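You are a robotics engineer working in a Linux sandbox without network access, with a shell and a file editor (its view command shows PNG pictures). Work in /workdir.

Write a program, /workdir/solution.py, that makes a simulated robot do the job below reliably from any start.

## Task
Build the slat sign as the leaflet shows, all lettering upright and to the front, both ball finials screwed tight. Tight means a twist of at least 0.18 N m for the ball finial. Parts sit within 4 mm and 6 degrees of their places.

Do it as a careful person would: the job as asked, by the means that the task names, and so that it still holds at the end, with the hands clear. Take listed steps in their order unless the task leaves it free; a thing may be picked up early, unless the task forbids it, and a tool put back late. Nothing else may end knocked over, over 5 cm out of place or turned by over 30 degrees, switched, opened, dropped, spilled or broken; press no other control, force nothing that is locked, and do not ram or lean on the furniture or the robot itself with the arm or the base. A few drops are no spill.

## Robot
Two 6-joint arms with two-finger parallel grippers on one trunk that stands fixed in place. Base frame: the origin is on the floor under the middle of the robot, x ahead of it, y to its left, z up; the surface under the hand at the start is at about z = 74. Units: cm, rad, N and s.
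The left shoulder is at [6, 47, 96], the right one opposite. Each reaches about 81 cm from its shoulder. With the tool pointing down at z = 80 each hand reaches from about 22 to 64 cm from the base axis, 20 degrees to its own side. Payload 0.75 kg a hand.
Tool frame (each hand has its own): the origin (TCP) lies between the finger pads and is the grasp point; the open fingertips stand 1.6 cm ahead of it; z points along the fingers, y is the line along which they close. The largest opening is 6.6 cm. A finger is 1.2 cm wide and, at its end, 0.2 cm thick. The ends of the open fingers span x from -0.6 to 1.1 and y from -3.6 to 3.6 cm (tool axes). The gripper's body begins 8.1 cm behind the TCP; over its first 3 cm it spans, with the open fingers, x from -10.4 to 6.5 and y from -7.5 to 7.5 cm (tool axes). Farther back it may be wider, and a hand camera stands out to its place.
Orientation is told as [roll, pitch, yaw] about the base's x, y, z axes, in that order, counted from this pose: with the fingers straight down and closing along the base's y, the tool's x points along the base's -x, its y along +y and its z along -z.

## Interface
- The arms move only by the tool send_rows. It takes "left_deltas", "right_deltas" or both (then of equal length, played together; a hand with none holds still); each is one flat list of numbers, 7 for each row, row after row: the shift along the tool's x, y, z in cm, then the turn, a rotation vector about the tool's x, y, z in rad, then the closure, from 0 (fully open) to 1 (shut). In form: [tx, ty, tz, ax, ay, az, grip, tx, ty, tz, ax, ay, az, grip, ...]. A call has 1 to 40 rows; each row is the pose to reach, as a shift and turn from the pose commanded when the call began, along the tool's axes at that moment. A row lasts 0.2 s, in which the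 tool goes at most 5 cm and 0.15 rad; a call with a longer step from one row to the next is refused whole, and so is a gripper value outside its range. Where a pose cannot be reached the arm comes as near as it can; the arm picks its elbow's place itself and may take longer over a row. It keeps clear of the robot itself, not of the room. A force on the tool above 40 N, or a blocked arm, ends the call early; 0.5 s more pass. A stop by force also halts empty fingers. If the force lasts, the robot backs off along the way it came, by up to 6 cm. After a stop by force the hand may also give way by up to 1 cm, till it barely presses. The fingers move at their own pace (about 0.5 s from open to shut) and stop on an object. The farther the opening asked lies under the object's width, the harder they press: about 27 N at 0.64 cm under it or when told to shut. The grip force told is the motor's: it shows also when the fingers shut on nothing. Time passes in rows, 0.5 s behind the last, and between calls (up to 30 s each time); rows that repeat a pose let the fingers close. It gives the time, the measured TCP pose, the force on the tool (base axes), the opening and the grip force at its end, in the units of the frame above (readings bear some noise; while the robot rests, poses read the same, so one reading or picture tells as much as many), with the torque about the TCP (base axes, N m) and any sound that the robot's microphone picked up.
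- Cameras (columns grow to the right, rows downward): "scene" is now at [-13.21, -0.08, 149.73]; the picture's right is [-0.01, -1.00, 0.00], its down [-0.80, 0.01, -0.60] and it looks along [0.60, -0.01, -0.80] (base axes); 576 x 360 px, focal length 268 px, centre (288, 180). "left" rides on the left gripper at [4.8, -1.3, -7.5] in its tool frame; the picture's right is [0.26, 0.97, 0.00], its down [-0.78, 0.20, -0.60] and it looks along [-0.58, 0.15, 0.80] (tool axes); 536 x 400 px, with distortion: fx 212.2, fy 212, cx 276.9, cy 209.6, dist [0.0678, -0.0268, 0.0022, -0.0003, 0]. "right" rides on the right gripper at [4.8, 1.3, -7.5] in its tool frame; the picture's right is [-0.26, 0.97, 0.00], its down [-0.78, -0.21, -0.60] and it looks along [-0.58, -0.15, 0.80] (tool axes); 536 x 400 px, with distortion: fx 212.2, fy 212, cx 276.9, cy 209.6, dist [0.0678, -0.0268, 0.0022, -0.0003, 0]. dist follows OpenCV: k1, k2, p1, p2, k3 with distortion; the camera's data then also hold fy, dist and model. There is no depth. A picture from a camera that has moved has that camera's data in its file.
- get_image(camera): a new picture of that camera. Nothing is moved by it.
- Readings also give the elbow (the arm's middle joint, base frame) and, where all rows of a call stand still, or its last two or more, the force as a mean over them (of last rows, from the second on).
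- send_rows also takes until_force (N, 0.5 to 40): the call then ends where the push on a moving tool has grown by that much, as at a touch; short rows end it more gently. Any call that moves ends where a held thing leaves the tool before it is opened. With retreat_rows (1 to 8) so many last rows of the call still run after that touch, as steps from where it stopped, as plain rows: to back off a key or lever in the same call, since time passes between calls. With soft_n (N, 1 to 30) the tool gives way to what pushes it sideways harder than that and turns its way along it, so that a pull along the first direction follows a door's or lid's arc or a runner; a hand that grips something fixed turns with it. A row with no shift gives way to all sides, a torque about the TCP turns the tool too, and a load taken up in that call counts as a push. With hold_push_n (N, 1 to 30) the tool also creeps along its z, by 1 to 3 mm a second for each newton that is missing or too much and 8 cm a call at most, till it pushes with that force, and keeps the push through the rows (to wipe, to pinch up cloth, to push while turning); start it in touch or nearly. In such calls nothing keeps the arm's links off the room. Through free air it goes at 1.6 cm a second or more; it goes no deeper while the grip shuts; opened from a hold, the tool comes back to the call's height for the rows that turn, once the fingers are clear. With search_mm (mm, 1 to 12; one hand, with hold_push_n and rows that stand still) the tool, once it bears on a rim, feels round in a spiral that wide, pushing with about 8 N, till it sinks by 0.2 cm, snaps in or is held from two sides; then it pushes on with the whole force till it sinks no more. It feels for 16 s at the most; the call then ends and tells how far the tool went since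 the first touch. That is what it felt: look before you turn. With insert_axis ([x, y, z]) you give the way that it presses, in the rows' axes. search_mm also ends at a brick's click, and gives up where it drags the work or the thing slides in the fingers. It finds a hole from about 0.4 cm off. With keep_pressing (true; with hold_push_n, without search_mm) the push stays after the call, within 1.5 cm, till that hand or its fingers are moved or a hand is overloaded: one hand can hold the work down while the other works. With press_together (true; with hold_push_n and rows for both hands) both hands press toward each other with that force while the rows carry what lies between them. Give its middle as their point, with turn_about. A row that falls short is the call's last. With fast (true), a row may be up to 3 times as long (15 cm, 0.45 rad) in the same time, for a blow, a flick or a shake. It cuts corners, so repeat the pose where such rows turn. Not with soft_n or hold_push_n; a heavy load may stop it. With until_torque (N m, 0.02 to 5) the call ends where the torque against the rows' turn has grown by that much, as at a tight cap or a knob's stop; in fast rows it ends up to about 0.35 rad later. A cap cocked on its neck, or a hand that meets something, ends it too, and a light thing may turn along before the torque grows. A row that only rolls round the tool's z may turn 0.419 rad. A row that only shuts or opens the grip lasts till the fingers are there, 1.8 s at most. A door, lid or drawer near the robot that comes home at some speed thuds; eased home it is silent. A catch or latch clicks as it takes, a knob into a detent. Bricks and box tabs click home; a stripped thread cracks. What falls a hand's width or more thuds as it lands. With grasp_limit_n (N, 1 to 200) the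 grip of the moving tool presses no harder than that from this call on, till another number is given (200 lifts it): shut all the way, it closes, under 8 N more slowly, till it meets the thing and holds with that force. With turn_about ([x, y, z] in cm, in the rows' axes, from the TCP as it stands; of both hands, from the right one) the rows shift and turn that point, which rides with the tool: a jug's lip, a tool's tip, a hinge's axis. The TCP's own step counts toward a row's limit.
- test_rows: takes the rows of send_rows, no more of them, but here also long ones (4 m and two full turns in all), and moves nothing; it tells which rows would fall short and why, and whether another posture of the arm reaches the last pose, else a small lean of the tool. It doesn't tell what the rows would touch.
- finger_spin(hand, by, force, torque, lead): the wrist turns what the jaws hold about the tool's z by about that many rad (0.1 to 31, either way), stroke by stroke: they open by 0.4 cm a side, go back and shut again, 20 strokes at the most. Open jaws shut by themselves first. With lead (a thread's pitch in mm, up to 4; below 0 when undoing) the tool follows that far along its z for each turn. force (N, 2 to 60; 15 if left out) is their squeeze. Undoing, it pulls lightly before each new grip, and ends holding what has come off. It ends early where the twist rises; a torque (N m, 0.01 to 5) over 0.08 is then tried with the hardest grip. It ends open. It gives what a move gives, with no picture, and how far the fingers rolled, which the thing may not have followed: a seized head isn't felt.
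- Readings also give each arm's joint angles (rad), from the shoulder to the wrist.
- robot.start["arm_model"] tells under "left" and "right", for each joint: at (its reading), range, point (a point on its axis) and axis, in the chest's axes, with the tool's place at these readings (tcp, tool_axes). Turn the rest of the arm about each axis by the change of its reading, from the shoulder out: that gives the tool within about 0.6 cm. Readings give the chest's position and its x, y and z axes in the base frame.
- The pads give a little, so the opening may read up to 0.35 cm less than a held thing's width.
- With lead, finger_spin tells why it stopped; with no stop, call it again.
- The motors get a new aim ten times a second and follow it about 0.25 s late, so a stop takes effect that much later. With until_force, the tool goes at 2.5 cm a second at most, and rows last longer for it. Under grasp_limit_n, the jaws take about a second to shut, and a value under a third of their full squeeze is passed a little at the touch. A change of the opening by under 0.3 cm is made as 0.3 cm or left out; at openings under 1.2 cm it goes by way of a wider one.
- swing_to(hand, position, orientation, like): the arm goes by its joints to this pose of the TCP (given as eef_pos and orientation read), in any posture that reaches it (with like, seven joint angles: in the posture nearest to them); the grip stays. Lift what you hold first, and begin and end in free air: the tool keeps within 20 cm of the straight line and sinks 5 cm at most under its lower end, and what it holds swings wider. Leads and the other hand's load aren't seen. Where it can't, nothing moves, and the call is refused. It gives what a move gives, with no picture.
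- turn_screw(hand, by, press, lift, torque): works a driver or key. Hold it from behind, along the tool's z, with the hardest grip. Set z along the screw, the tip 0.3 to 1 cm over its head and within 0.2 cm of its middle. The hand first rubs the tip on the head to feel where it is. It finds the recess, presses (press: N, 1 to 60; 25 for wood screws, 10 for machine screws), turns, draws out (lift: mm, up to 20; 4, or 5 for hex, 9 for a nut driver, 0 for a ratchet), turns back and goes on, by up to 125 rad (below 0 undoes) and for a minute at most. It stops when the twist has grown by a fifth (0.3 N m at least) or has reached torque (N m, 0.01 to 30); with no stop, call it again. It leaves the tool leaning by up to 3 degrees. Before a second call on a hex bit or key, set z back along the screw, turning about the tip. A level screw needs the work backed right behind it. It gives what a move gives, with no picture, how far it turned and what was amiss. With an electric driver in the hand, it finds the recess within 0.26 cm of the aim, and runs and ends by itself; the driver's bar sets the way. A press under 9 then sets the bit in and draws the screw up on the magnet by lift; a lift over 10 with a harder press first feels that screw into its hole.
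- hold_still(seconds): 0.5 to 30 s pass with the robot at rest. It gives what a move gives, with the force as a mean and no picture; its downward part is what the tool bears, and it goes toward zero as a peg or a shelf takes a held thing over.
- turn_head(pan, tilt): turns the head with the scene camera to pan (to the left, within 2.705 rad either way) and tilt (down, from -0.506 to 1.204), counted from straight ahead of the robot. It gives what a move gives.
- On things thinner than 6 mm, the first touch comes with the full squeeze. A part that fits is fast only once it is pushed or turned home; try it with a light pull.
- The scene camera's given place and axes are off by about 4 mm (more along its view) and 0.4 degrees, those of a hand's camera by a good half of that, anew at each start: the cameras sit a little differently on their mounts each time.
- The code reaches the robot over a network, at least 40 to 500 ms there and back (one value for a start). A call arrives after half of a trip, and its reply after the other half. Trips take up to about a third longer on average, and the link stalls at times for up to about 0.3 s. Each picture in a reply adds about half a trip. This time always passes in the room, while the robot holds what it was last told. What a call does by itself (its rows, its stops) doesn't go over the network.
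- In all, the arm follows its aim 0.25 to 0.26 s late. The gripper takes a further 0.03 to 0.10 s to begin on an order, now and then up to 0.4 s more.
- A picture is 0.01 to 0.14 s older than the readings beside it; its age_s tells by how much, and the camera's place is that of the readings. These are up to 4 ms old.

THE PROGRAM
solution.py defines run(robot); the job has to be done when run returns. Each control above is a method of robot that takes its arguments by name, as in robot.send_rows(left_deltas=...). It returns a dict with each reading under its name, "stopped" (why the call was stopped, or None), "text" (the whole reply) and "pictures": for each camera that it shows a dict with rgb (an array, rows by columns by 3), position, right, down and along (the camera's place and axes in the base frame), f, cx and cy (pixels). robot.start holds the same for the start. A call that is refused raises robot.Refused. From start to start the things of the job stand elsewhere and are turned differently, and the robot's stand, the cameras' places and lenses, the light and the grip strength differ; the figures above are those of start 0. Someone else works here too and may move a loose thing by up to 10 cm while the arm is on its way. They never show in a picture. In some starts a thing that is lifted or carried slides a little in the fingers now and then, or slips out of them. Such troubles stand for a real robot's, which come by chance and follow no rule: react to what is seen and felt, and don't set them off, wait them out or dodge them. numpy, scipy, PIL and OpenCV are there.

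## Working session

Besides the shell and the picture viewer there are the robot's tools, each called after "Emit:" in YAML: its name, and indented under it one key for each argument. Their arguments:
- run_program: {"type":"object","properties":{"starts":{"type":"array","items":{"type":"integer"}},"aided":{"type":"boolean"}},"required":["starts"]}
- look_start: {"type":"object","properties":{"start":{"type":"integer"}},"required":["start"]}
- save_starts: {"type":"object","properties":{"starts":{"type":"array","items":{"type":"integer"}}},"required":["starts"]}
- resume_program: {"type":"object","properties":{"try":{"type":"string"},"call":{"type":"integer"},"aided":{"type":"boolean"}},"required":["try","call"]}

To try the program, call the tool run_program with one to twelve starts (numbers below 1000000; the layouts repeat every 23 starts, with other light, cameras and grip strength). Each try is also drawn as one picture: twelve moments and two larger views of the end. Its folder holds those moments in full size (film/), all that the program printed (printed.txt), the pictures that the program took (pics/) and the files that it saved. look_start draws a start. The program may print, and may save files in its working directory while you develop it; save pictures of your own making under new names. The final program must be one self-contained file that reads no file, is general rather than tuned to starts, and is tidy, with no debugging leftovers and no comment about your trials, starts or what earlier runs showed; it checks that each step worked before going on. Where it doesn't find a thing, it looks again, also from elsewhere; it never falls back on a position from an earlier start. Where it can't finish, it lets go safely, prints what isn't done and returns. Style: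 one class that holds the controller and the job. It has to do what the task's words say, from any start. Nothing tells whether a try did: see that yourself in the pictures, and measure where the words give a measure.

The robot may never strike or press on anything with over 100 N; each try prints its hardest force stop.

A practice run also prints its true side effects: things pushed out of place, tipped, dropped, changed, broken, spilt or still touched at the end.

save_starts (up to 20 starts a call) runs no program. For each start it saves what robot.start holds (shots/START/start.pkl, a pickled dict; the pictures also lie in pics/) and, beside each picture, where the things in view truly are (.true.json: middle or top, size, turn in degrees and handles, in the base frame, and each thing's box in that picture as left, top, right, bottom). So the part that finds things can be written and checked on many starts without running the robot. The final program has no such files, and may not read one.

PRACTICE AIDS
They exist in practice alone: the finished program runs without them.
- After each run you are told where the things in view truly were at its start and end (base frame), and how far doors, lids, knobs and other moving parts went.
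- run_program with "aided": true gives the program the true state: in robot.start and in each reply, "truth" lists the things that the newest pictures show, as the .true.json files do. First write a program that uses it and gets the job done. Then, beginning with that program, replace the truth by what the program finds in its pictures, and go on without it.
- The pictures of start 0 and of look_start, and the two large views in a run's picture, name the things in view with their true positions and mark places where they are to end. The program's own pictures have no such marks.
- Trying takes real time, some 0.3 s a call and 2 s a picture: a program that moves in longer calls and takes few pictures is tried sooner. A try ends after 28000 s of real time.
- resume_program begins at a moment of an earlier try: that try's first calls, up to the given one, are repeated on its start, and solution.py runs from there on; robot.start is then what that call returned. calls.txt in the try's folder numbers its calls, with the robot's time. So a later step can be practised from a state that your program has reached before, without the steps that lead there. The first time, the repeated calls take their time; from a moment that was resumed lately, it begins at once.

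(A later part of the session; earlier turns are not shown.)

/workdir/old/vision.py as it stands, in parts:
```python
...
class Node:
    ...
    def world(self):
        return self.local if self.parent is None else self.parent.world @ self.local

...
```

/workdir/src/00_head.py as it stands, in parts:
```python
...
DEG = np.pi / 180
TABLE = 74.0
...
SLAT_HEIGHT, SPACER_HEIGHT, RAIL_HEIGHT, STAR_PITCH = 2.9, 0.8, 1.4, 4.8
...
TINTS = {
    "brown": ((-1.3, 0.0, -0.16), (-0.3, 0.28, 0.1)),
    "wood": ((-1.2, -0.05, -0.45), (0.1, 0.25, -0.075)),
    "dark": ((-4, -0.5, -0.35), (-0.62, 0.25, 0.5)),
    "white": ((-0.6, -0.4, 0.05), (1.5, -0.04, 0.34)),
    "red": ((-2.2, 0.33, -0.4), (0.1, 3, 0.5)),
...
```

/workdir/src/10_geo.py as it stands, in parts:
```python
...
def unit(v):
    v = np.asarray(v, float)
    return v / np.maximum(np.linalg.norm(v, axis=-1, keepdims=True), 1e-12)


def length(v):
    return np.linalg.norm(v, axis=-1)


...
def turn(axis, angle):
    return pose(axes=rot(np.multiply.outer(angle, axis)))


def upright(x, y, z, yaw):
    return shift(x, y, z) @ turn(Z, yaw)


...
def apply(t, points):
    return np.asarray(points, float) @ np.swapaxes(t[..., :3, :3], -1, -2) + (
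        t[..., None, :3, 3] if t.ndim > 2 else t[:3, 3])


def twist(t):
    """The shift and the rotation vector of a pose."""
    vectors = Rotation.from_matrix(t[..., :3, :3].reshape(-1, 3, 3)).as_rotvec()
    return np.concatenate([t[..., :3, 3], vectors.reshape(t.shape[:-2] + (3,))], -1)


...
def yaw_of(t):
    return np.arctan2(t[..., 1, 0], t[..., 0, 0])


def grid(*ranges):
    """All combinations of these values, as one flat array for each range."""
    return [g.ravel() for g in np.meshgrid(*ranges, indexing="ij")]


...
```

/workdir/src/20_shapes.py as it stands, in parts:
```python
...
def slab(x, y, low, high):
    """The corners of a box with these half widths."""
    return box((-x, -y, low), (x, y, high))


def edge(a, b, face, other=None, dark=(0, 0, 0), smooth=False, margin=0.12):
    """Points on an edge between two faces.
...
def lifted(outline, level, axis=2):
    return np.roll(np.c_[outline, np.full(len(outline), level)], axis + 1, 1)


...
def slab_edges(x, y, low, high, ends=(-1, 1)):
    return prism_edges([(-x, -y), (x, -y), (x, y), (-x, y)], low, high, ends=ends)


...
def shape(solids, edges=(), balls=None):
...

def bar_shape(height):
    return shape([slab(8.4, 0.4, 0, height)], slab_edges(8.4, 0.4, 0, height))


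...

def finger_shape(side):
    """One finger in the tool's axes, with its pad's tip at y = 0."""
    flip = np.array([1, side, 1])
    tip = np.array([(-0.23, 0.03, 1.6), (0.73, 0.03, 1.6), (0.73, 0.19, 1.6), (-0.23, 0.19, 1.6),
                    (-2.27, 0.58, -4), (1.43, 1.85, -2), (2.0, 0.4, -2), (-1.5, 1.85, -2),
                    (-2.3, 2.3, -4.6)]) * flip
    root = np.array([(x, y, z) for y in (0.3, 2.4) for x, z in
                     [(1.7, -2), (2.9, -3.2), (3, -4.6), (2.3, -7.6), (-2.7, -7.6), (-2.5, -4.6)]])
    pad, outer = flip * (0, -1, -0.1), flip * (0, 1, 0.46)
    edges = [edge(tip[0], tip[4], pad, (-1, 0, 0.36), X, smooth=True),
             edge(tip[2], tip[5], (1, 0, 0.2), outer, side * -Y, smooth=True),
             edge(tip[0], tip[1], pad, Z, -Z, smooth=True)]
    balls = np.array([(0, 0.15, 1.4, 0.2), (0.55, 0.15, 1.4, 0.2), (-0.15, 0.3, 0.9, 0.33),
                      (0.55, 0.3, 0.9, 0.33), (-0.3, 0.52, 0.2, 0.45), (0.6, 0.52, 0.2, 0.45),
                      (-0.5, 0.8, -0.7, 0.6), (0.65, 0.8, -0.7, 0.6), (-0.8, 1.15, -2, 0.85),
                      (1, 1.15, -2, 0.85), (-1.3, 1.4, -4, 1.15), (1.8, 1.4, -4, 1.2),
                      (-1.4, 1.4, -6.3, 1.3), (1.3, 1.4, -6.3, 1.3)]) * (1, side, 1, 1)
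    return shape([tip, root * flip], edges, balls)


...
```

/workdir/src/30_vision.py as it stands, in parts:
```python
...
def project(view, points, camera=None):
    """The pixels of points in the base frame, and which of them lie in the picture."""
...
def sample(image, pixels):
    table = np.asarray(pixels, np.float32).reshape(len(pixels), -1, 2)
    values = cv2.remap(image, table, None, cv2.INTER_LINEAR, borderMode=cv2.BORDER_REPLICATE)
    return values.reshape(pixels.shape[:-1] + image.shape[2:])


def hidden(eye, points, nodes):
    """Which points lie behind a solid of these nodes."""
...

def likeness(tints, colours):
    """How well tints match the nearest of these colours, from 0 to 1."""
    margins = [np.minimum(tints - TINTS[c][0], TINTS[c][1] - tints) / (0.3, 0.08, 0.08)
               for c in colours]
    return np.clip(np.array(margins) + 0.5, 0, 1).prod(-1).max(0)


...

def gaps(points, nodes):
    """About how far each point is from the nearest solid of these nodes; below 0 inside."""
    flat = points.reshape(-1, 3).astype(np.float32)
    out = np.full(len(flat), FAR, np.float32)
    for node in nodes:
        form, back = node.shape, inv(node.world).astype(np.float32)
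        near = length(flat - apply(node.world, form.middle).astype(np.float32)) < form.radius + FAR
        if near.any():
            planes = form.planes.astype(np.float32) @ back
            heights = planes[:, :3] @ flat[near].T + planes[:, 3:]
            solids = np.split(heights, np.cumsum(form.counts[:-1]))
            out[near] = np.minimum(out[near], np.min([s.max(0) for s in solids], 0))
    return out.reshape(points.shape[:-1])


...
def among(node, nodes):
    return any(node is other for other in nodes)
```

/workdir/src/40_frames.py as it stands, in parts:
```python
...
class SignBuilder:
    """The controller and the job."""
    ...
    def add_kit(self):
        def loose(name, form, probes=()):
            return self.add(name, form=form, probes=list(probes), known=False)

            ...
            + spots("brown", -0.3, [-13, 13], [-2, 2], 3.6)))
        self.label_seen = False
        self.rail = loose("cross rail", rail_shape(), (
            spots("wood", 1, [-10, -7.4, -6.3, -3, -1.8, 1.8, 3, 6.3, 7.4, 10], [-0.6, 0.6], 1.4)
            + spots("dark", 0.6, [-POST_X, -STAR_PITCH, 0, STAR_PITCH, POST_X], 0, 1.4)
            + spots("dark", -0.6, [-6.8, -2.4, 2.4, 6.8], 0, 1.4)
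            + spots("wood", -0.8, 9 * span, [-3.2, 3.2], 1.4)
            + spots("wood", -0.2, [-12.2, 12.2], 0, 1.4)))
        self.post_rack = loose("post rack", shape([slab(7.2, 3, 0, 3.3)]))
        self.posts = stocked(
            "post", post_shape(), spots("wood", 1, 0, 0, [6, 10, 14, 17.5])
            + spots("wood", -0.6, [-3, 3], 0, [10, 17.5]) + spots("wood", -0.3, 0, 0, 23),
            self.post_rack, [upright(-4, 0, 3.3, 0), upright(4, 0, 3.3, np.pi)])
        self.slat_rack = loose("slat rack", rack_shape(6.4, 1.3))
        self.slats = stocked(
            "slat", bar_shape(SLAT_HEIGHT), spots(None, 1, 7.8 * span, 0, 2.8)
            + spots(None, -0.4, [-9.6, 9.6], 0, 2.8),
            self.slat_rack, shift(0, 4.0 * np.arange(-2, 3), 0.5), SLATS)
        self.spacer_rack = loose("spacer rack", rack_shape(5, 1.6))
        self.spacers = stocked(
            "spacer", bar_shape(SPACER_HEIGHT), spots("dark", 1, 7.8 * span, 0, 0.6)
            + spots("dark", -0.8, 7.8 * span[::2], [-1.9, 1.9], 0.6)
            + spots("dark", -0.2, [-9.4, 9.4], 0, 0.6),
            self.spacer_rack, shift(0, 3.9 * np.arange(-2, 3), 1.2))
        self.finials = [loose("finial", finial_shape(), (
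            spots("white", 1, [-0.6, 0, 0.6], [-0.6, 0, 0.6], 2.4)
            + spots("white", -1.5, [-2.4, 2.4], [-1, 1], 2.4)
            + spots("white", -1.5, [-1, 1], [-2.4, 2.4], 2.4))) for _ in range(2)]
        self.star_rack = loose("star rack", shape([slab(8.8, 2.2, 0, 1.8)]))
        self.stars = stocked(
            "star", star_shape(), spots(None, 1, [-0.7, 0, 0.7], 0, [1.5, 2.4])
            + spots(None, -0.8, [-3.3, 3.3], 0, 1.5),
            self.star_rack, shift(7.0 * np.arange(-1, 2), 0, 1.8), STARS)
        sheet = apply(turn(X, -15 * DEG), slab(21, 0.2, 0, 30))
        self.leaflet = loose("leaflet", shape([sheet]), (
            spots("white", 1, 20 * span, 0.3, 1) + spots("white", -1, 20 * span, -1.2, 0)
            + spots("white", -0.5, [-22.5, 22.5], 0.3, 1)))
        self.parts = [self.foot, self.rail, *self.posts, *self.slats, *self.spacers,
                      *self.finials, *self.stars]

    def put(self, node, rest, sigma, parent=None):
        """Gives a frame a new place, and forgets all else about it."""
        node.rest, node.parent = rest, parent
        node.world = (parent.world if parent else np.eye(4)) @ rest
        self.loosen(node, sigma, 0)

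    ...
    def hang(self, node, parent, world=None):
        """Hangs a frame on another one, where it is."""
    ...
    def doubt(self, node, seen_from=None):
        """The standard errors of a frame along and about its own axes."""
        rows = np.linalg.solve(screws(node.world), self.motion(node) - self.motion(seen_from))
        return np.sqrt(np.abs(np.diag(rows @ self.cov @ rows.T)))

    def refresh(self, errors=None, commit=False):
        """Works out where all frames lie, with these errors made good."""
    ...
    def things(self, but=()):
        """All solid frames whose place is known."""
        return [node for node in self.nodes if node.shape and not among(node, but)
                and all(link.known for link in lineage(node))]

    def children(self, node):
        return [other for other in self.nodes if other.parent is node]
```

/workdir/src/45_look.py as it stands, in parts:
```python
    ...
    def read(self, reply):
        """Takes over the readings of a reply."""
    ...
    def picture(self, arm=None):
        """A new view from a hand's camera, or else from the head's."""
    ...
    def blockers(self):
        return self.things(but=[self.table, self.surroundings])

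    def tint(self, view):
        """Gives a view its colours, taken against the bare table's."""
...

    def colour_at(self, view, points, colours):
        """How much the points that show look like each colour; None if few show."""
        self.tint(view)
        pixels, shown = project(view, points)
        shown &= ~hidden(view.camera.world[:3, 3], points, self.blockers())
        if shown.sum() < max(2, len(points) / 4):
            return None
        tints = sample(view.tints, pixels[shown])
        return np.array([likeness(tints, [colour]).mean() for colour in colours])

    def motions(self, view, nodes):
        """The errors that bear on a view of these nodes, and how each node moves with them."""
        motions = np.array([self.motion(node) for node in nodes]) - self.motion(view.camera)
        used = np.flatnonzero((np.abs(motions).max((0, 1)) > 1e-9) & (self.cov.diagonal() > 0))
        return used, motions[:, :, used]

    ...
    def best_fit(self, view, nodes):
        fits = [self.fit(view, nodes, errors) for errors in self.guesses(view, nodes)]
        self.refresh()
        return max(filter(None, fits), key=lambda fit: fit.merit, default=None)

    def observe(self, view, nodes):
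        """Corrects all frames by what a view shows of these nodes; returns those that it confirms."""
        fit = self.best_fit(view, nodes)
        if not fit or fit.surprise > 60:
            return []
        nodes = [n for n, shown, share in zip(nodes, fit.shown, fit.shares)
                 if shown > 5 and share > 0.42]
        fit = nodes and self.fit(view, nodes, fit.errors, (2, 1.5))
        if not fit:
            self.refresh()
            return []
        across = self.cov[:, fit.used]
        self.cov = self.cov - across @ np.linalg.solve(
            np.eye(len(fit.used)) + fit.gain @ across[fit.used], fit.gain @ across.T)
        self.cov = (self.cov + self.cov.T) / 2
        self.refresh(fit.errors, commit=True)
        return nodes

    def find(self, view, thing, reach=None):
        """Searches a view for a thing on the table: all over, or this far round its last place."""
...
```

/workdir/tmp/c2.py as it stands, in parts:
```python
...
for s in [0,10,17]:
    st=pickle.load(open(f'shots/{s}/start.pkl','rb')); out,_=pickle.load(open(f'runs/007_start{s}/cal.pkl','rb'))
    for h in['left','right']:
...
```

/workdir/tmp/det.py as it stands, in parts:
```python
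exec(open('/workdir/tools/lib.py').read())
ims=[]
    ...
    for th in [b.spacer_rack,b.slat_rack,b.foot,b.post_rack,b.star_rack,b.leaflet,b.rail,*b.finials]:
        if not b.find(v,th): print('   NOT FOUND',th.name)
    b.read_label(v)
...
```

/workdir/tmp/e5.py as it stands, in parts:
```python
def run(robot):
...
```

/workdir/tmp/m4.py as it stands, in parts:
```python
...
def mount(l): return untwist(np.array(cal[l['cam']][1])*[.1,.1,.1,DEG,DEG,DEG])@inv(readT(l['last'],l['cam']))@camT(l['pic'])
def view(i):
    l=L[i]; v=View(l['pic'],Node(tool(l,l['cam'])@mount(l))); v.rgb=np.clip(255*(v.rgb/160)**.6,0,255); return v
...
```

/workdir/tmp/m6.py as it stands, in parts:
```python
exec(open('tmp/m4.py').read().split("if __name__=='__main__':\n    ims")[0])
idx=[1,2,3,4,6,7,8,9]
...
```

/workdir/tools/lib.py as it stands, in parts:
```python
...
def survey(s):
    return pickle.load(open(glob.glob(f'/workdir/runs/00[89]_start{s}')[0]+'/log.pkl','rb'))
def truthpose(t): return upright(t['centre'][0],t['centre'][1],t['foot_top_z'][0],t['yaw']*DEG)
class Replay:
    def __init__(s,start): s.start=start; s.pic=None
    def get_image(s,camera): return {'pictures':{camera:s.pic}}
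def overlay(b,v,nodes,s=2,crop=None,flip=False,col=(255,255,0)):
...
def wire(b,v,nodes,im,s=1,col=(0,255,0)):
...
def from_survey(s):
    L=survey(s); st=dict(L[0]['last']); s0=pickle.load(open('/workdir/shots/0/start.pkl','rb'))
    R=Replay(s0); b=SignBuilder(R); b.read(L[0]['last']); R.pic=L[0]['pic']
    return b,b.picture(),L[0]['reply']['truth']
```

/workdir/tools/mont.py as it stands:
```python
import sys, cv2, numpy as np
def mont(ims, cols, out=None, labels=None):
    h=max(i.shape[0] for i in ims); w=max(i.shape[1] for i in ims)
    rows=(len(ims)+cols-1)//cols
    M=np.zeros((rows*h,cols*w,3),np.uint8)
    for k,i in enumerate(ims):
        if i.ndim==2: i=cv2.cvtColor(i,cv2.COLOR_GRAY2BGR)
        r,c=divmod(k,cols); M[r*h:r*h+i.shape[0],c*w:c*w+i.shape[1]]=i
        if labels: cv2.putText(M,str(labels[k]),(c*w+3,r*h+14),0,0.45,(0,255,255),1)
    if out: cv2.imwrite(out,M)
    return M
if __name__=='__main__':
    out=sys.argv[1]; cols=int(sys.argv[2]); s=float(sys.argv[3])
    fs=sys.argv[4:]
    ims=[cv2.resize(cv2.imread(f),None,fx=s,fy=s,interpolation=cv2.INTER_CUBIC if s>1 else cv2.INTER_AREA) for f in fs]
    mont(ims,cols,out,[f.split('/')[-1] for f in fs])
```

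```bash
cd /workdir && cat > tmp/det2.py <<'E'
exec(open('/workdir/tools/lib.py').read())
for s in range(0,23):
    st=pickle.load(open(f'shots/{s}/start.pkl','rb')); tr=json.load(open(glob.glob(f'shots/{s}/pics/*scene*.true.json')[0]))
    tr=tr if isinstance(tr,list) else tr['things']
    R=Replay(st); b=SignBuilder(R); R.pic=st['pictures']['scene']; v=b.picture()
    b2,v2,tr2=from_survey(s+23 if s else 46)
    out=[]
    for bb,vv,tt in((b,v,tr),(b2,v2,tr2)):
        ok=bb.find(vv,bb.foot); t=[t for t in tt if 'foot' in t['name']]
        out.append(bb.foot.world[:2,3]-t[0]['centre'][:2] if t and ok else None)
    print(s,out,st['head pan, tilt'],{k:x for k,x in R.pic.items() if k in('f','cx','cy','dist','age_s')}, b2.robot.pic['age_s'], b2.robot.pic['f'])
E
python tmp/det2.py
```

```text
0 [array([0.97, 0.32]), array([0.32, 0.69])] [-0.01, 0.923] {'f': 268.1, 'cx': 288.0, 'cy': 180.0, 'age_s': 0.027} 0.118 256.8
1 [array([ 0.86, -0.87]), array([-0.24,  0.34])] [0.077, 0.925] {'f': 274.0, 'cx': 288.0, 'cy': 180.0, 'age_s': 0.099} 0.022 228.6
2 [array([-0.36,  0.12]), array([-1.  ,  0.81])] [-0.365, 1.009] {'f': 233.5, 'cx': 288.0, 'cy': 180.0, 'age_s': 0.025} 0.055 258.8
3 [array([0.54, 0.61]), array([-1.28, -0.57])] [0.215, 0.878] {'f': 235.6, 'cx': 288.0, 'cy': 180.0, 'age_s': 0.028} 0.021 233.9
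4 [array([-0.65, -0.64]), array([-0.99,  0.84])] [-0.321, 0.869] {'f': 244.8, 'cx': 288.0, 'cy': 180.0, 'age_s': 0.03} 0.044 257.5
5 [array([ 0.27, -0.91]), array([ 1.07, -0.26])] [-0.124, 0.777] {'f': 220.8, 'cx': 288.0, 'cy': 180.0, 'age_s': 0.044} 0.033 231.7
6 [array([-0.09,  0.57]), array([-1.2 , -0.23])] [0.07, 0.648] {'f': 239.8, 'cx': 288.0, 'cy': 180.0, 'age_s': 0.026} 0.036 258.8
7 [array([0.47, 0.25]), array([-0.54, -0.88])] [-0.218, 0.963] {'f': 253.7, 'cx': 288.0, 'cy': 180.0, 'age_s': 0.12} 0.046 277.1
8 [array([-0.17, -1.54]), array([0.08, 0.06])] [-0.187, 0.862] {'f': 223.2, 'cx': 288.0, 'cy': 180.0, 'age_s': 0.032} 0.027 253.1
9 [array([ 0.78, -0.69]), array([0.76, 1.18])] [-0.147, 0.955] {'f': 238.3, 'cx': 288.0, 'cy': 180.0, 'age_s': 0.09} 0.053 262.3
10 [array([-0.17, -0.3 ]), array([0.29, 0.08])] [-0.089, 0.927] {'f': 263.6, 'cx': 288.0, 'cy': 180.0, 'age_s': 0.11} 0.1 224.6
11 [array([0.24, 1.59]), array([-0.17,  0.  ])] [-0.309, 0.908] {'f': 224.1, 'cx': 288.0, 'cy': 180.0, 'age_s': 0.113} 0.032 250.4
12 [array([-0.86, -0.43]), array([0.23, 0.36])] [-0.229, 0.85] {'f': 259.1, 'cx': 288.0, 'cy': 180.0, 'age_s': 0.109} 0.107 217.3
13 [array([0.94, 0.01]), array([0.39, 0.4 ])] [-0.01, 0.806] {'f': 261.3, 'cx': 288.0, 'cy': 180.0, 'age_s': 0.017} 0.042 274.2
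14 [array([0.82, 0.52]), array([-0.76,  0.59])] [-0.122, 0.932] {'f': 253.3, 'cx': 288.0, 'cy': 180.0, 'age_s': 0.05} 0.046 225.2
15 [array([ 1.18, -0.54]), array([1.55, 0.16])] [-0.283, 0.962] {'f': 282.1, 'cx': 288.0, 'cy': 180.0, 'age_s': 0.035} 0.045 283.9
16 [array([ 0.98, -0.11]), array([-0.89,  0.27])] [0.108, 0.881] {'f': 246.1, 'cx': 288.0, 'cy': 180.0, 'age_s': 0.02} 0.024 224.7
17 [array([-0.87, -0.4 ]), array([ 0.17, -0.83])] [-0.117, 0.656] {'f': 232.6, 'cx': 288.0, 'cy': 180.0, 'age_s': 0.07} 0.048 216.9
18 [array([ 0.  , -0.94]), array([-1.25,  0.71])] [-0.309, 0.813] {'f': 260.0, 'cx': 288.0, 'cy': 180.0, 'age_s': 0.038} 0.023 253.4
19 [array([ 0.74, -0.53]), array([ 0.02, -0.49])] [0.115, 0.836] {'f': 222.8, 'cx': 288.0, 'cy': 180.0, 'age_s': 0.047} 0.109 219.5
20 [array([ 0.49, -0.51]), array([0.01, 0.1 ])] [-0.012, 0.878] {'f': 235.1, 'cx': 288.0, 'cy': 180.0, 'age_s': 0.091} 0.041 231.7
21 [array([ 0.04, -0.7 ]), array([0.31, 0.25])] [0.021, 0.731] {'f': 274.8, 'cx': 288.0, 'cy': 180.0, 'age_s': 0.105} 0.047 269.7
22 [array([ 0.45, -0.52]), array([ 0.08, -0.17])] [0.162, 1.007] {'f': 265.0, 'cx': 288.0, 'cy': 180.0, 'age_s': 0.024} 0.04 221.1
```

View /workdir/tmp/a.png

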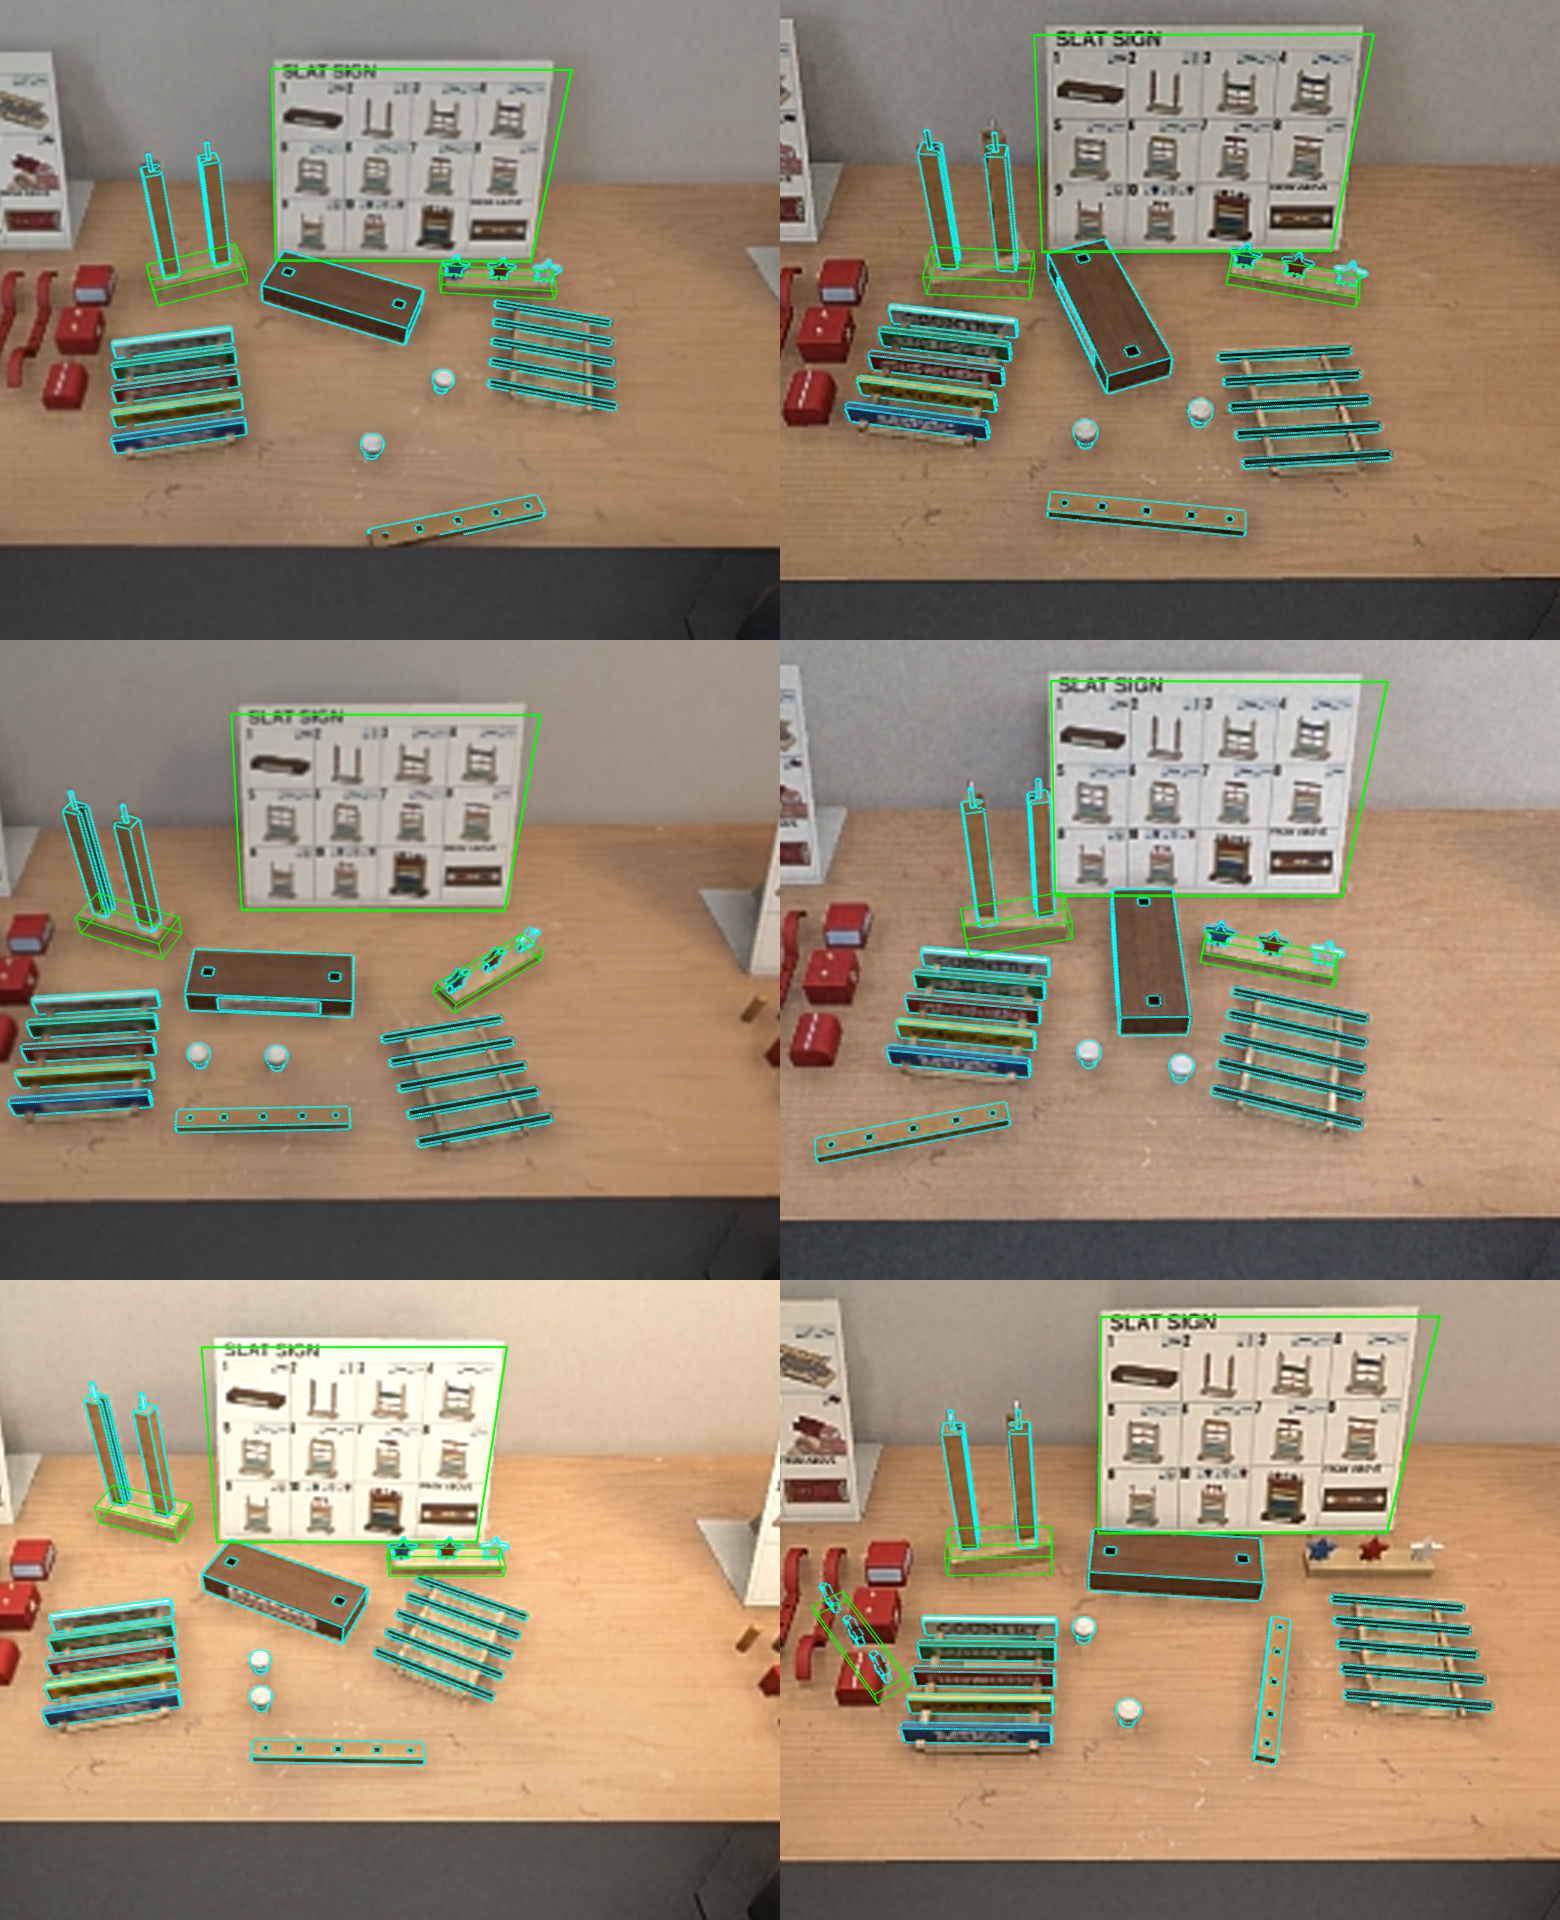

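```bash
cd /workdir && python - <<'E'
s=open('src/30_vision.py').read()
a=s.index('def likeness'); b=s.index('def gaps')
s=s[:a]+'''def likeness(tints, colour):
    """How well tints match a colour, from 0 to 1."""
    margins = np.minimum(tints - TINTS[colour][0], TINTS[colour][1] - tints) / (0.3, 0.08, 0.08)
    return np.clip(margins + 0.5, 0, 1).prod(-1)


def spots(colour, weight, xs, ys, zs):
    """Places on a thing that have a colour (its own if None), or with a weight below 0 have not."""
    points = np.stack(grid(xs, ys, zs), 1)
    return [(point, colour, weight / len(points)) for point in points]


def likely_places(view, probes, middle, reach, yaws, keep):
    """The (match, x, y, yaw) at which the coloured spots of a thing on the table match a view best.

    A spot may be allowed several colours; each of them then counts up to its even share.
    """
    cell = 0.4
    pad = int(max(length(point[:2]) for point, _, _ in probes) / cell) + 2
    xs, ys = (m + cell * np.arange(-n - pad, n + pad + 1)
              for m, n in zip(middle, (np.array(reach) / cell).astype(int)))
    rows, columns = len(xs) - 2 * pad, len(ys) - 2 * pad
    levels = {}
    for height in {point[2] for point, _, _ in probes}:
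        pixels, shown = project(view, np.stack(grid(xs, ys, TABLE + height), 1))
        tints = sample(view.tints, pixels.reshape(len(xs), len(ys), 2))
        levels[height] = np.where(shown.reshape(len(xs), -1, 1), tints, 9)
    total, most = np.zeros((len(yaws), rows, columns), np.float32), 0
    for colour in sorted({colour for _, colours, _ in probes for colour in colours}):
        own = [probe for probe in probes if colour in probe[1]]
        maps = {z: np.float32(likeness(levels[z], colour)) for z in {point[2] for point, _, _ in own}}
        share = sum(max(weight, 0) / len(colours) for _, colours, weight in own)
        for sums, axes in zip(total, rot(np.outer(yaws, Z))):
            score = np.zeros_like(sums)
            for point, _, weight in own:
                i, j = np.rint(axes @ point / cell)[:2].astype(int) + pad
                score += weight * maps[point[2]][i:i + rows, j:j + columns]
            sums += np.minimum(score, share)
        most += share
    best, out = total.max(0) / most, []
    for _ in range(keep):
        i, j = np.unravel_index(best.argmax(), best.shape)
        out.append((best[i, j], xs[i + pad], ys[j + pad], yaws[total[:, i, j].argmax()]))
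        best[max(i - 4, 0):i + 5, max(j - 4, 0):j + 5] = -1
    return out


'''+s[b:]
open('src/30_vision.py','w').write(s)

s=open('src/45_look.py').read()
a=s.index('    def colour_at'); b=s.index('    def motions')
s=s[:a]+'''    def tints_at(self, view, frame, points):
        """The tints at those of these points of a frame that show; None if few do."""
        self.tint(view)
        points = apply(frame.world, points)
        pixels, shown = project(view, points)
        shown &= ~hidden(view.camera.world[:3, 3], points, self.blockers())
        return sample(view.tints, pixels[shown]) if shown.sum() >= max(2, len(points) / 4) else None

'''+s[b:]
a=s.index('    def observe')
s=s[:a]+'''    def observe(self, view, nodes, search=True):
        """Corrects all frames by what a view shows of these nodes; returns those that it confirms."""
        fit = self.best_fit(view, nodes) if search else self.fit(view, nodes, np.zeros(len(self.cov)))
        if fit and fit.surprise < 60:
            nodes = [n for n, shown, share in zip(nodes, fit.shown, fit.shares)
                     if shown > 5 and share > 0.42]
            fit = nodes and self.fit(view, nodes, fit.errors, (2, 1.5))
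            if fit:
                across = self.cov[:, fit.used]
                self.cov = self.cov - across @ np.linalg.solve(
                    np.eye(len(fit.used)) + fit.gain @ across[fit.used], fit.gain @ across.T)
                self.cov = (self.cov + self.cov.T) / 2
                self.refresh(fit.errors, commit=True)
                return nodes
        self.refresh()
        return []

    def find(self, view, thing, reach=None):
        """Searches a view for a thing on the table: all over, or this far round its last place."""
        self.tint(view)
        members = [thing] + self.children(thing)
        probes = [(apply(inv(thing.world) @ member.world, point).round(2),
                   (colour,) if colour else member.colour, weight)
                  for member in members for point, colour, weight in member.probes]
        outlined = [member for member in members if len(member.shape.edges)]
        area = (thing.world[:2, 3], (reach, reach)) if reach else ((52, -6), (32, 42))
        yaws = np.arange(-90, 90, 3) * DEG + (yaw_of(thing.world) if thing.known else -np.pi / 2)
        others = self.things(but=members + self.left.body + self.right.body)
        rest, known, cov, options = thing.rest, thing.known, self.cov, []
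        for match, x, y, yaw in likely_places(
                view, probes, *area, yaws[:1] if among(thing, self.finials) else yaws, 8):
            place = upright(x, y, TABLE, yaw)
            taken = gaps(apply(place, thing.shape.balls[:, :3]) + 0.5 * Z, others).min() < -0.5
            if match > 0.2 and not taken and len(options) < 3:
                self.cov = np.zeros_like(cov)
                self.lay(thing, place, 0.9)
                fit = self.best_fit(view, outlined)
                if fit:
                    self.refresh(fit.errors)
                    options.append((match + fit.merit, thing.world))
        self.cov = cov.copy()
        if options:
            self.lay(thing, max(options, key=lambda option: option[0])[1], 4)
            if self.observe(view, outlined, search=False):
                return True
        thing.rest, thing.known, self.cov = rest, known, cov
        self.refresh()
        return False

    def lay(self, thing, place, sigma):
        """Takes a thing to stand on the table, near this place."""
        spin = 0 if among(thing, self.finials) else sigma / 12
        self.put(thing, upright(*place[:2, 3], TABLE, yaw_of(place)),
                 [sigma, sigma, 0.01, 0.001, 0.0005, spin])
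        thing.known = True
        self.refresh()

    def read_label(self, view):
        """Turns the foot's frame so that the label is at its front, if a long side shows well."""
        foot = self.foot
        sight = unit(apply(inv(foot.world), view.camera.world[:3, 3]) - 1.8 * Z)
        middle, ends = (
            self.tints_at(view, foot, np.stack(grid(xs, 4.3 * np.sign(sight[1]), [1.4, 2.2]), 1))
            for xs in (np.linspace(-6, 6, 13), [-10, -9, 9, 10]))
        if not self.label_seen and abs(sight[1]) > 0.3 and middle is not None and ends is not None:
            brighter = np.median(middle[:, 0]) - np.median(ends[:, 0])
            self.label_seen = not 0.15 < brighter < 0.35
            if self.label_seen and (brighter > 0.25) == (sight[1] > 0):
                self.hang(foot, None, foot.world @ turn(Z, np.pi))

    def name_colours(self, view, parts, colours):
        """Tells coloured parts apart, and lists them in the order of these colours."""
        tints = [self.tints_at(view, part, [point for point, _, weight in part.probes if weight > 0])
                 for part in parts]
        if any(tint is None for tint in tints):
            return False
        matches = np.array([[likeness(tint, colour).mean() for tint in tints] for colour in colours])
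        rows, order = linear_sum_assignment(matches, maximize=True)
        if np.sort(matches[rows, order])[1] < 0.4:
            return False
        parts[:] = [parts[i] for i in order]
        for part, colour in zip(parts, colours):
            part.colour, part.name = (colour,), f"{colour} {part.name}"
        return True

'''
open('src/45_look.py','w').write(s)

s=open('src/40_frames.py').read()
s=s.replace('''shape([slab(7.2, 3, 0, 3.3)]))''','''block_shape(7.2, 3, 3.3))''').replace("shape([slab(8.8, 2.2, 0, 1.8)])","block_shape(8.8, 2.2, 1.8)")
s=s.replace('''spots("wood", 1, 0, 0, [6, 10, 14, 17.5])
            + spots("wood", -0.6, [-3, 3], 0, [10, 17.5]) + spots("wood", -0.3, 0, 0, 23),''','''spots("post", 1, [-0.7, 0.7], 0, [0, 2, 9, 16, 18.3])
            + spots("post", -0.5, [-2.8, 2.8], 0, [2, 16]) + spots("post", -0.5, 0, 0, [-4, 21.5]),''')
s=s.replace('''spots(None, 1, 7.8 * span, 0, 2.8)
            + spots(None, -0.4, [-9.6, 9.6], 0, 2.8),''','''spots(None, 1, 7.8 * span, 0, 2.9)
            + spots(None, -0.4, [-9.6, 9.6], 0, 2.9),''')
s=s.replace('''            + spots("white", -1.5, [-2.4, 2.4], [-1, 1], 2.4)
            + spots("white", -1.5, [-1, 1], [-2.4, 2.4], 2.4))) for''','''            + spots("white", -0.8, [-2.5, 2.5], [-1, 1], 2.4)
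            + spots("white", -0.8, [-1, 1], [-2.5, 2.5], 2.4)
            + spots("red", -1, [-2, 2], [-2, 2], 2.4))) for''')
s=s.replace('''spots(None, 1, [-0.7, 0, 0.7], 0, [1.5, 2.4])
            + spots(None, -0.8, [-3.3, 3.3], 0, 1.5),''','''spots(None, 1, [-0.6, 0, 0.6], -0.4, [1.5, 2.3])
            + spots(None, -0.3, [-3.3, 3.3], -0.4, 1.5),''')
s=s.replace('''        sheet = apply(turn(X, -15 * DEG), slab(21, 0.2, 0, 30))
        self.leaflet = loose("leaflet", shape([sheet]), (''','''        self.leaflet = loose("leaflet", leaflet_shape(), (''')
open('src/40_frames.py','w').write(s)

s=open('src/20_shapes.py').read()
s=s.replace('''def bar_shape(height):
    return shape([slab(8.4, 0.4, 0, height)], slab_edges(8.4, 0.4, 0, height))
''','''def block_shape(x, y, height):
    return shape([slab(x, y, 0, height)], slab_edges(x, y, 0, height))
''')
s=s.replace('''def finger_shape''','''def leaflet_shape():
    lean = turn(X, -22 * DEG)
    rim = apply(lean, lifted([(0, -20.5), (30, -20.5), (30, 20.5), (0, 20.5)], 0, axis=1))
    edges = [edge(a, b, -lean[:3, 1], dark=unit((a + b) / 2 - rim.mean(0)))
             for a, b in zip(rim, np.roll(rim, -1, 0))]
    return shape([np.r_[rim, rim + 0.5 * Y]], edges)


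def finger_shape''')
open('src/20_shapes.py','w').write(s)
s=open('src/40_frames.py').read()
s=s.replace("bar_shape(SLAT_HEIGHT)","block_shape(8.4, 0.4, SLAT_HEIGHT)").replace("bar_shape(SPACER_HEIGHT)","block_shape(8.4, 0.4, SPACER_HEIGHT)")
open('src/40_frames.py','w').write(s)
s=open('src/00_head.py').read()
s=s.replace('''    "dark"''','''    "post": ((-1.4, 0.02, -0.6), (-0.17, 0.3, -0.11)),
    "dark"''')
open('src/00_head.py','w').write(s)
E
cat > tmp/rep.py <<'E'
exec(open('/workdir/tools/lib.py').read())
def replay(run,show=None,verbose=True):
    L=pickle.load(open(run+'/log.pkl','rb')); s0=pickle.load(open('/workdir/shots/%d/start.pkl'%int(run.split('start')[1]),'rb'))
    R=Replay(s0); b=SignBuilder(R); 
    for a in b.arms: print('fingers',len(b.observe(a.view,a.fingers)), twist(inv(a.lens)@a.mount.rest)*[1,1,1,57,57,57], b.doubt(a.mount,a.hand)*[1,1,1,57,57,57])
    b.read(L[0]['last']); R.pic=L[0]['pic']; v=b.picture()
    for th in [b.spacer_rack,b.slat_rack,b.foot,b.post_rack,b.star_rack,b.leaflet,b.rail,*b.finials]:
        if not b.find(v,th): print('   NOT FOUND',th.name)
    b.read_label(v); V=[]
    for i,l in enumerate(L[1:],1):
        b.read(l['last']); R.pic=l['pic']; arm=b.left if l['cam']=='left' else b.right; v=b.picture(arm); t0=time.time()
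        nodes=[p for p in b.parts if p.known]; c0=arm.camera.world
        fit=b.best_fit(v,nodes); got=b.observe(v,nodes)
        if verbose and fit: print(i,l['cam'][0],l['tag'],f'{time.time()-t0:.1f}s merit {fit.merit:.2f} surprise {fit.surprise:.0f}',len(got),twist(inv(c0)@arm.camera.world)*[1,1,1,57,57,57],' '.join(f'{n.name[:2]}{w:.0f}/{s*100:.0f}' for n,w,s in zip(nodes,fit.shown,fit.shares) if w>5))
        v.pose=arm.camera.world; v.fixed=SimpleNamespace(world=v.pose); v.ov=overlay(b,v,nodes+arm.fingers,2); v.camera=v.fixed; V.append(v)
    return b,V,L
if __name__=='__main__':
    b,V,L=replay(sys.argv[1])
    for a in b.arms: print(a.offsets/DEG,a.base.rest[:3,3], b.doubt(a.hand,b.foot)*[1,1,1,57,57,57])
    ims=[wire(b,V[i-1],[b.post_rack,b.star_rack,b.slat_rack,b.spacer_rack],V[i-1].ov,2)[::-1,::-1].copy() for i in eval(sys.argv[2])]
    mont(ims,2,'tmp/a.png')
E
python tmp/rep.py runs/005_start0 "[5,8,11,14]"
```

```text
fingers 2 [ 0.14  0.11 -0.    0.05  0.05  0.15] [0.05 0.05 0.04 0.24 0.25 0.17]
fingers 2 [-0.25  0.18  0.16  0.04 -0.02  0.13] [0.05 0.04 0.03 0.22 0.25 0.15]
   NOT FOUND finial
1 l posttop1 0.5s merit 0.78 surprise 1 2 [-0.02 -0.06 -0.15  0.75  0.79 -1.61] fo20/5 po130/80 po229/85
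2 l posttop0 0.3s merit 0.70 surprise 1 2 [-0.14 -0.04  0.02  0.02  0.26 -0.05] po56/54 po151/78
3 l postside0 0.3s merit 0.78 surprise 1 2 [-0.02 -0.03  0.    0.02  0.07 -0.02] po71/73 po222/81
4 l postside1 0.3s merit 0.78 surprise 2 2 [ 0.02  0.03 -0.08 -0.03 -0.22  0.02] po151/70 po227/85
5 l postbase 0.5s merit 0.75 surprise 8 5 [ 0.21  0.11  0.17 -0.19  0.06 -0.04] fo87/62 cr61/57 po212/75 po339/82 sl24/91Traceback (most recent call last):
  File "/workdir/tmp/rep.py", line 18, in <module>
    b,V,L=replay(sys.argv[1])
          ~~~~~~^^^^^^^^^^^^^
  File "/workdir/tmp/rep.py", line 13, in replay
    fit=b.best_fit(v,nodes); got=b.observe(v,nodes)
  File "solution", line 864, in best_fit
  File "solution", line 830, in guesses
    u, s, vh = gufunc(a, signature=signature)
               ~~~~~~^^^^^^^^^^^^^^^^^^^^^^^^
    raise LinAlgError("SVD did not converge")
numpy.linalg.LinAlgError: SVD did not converge
```

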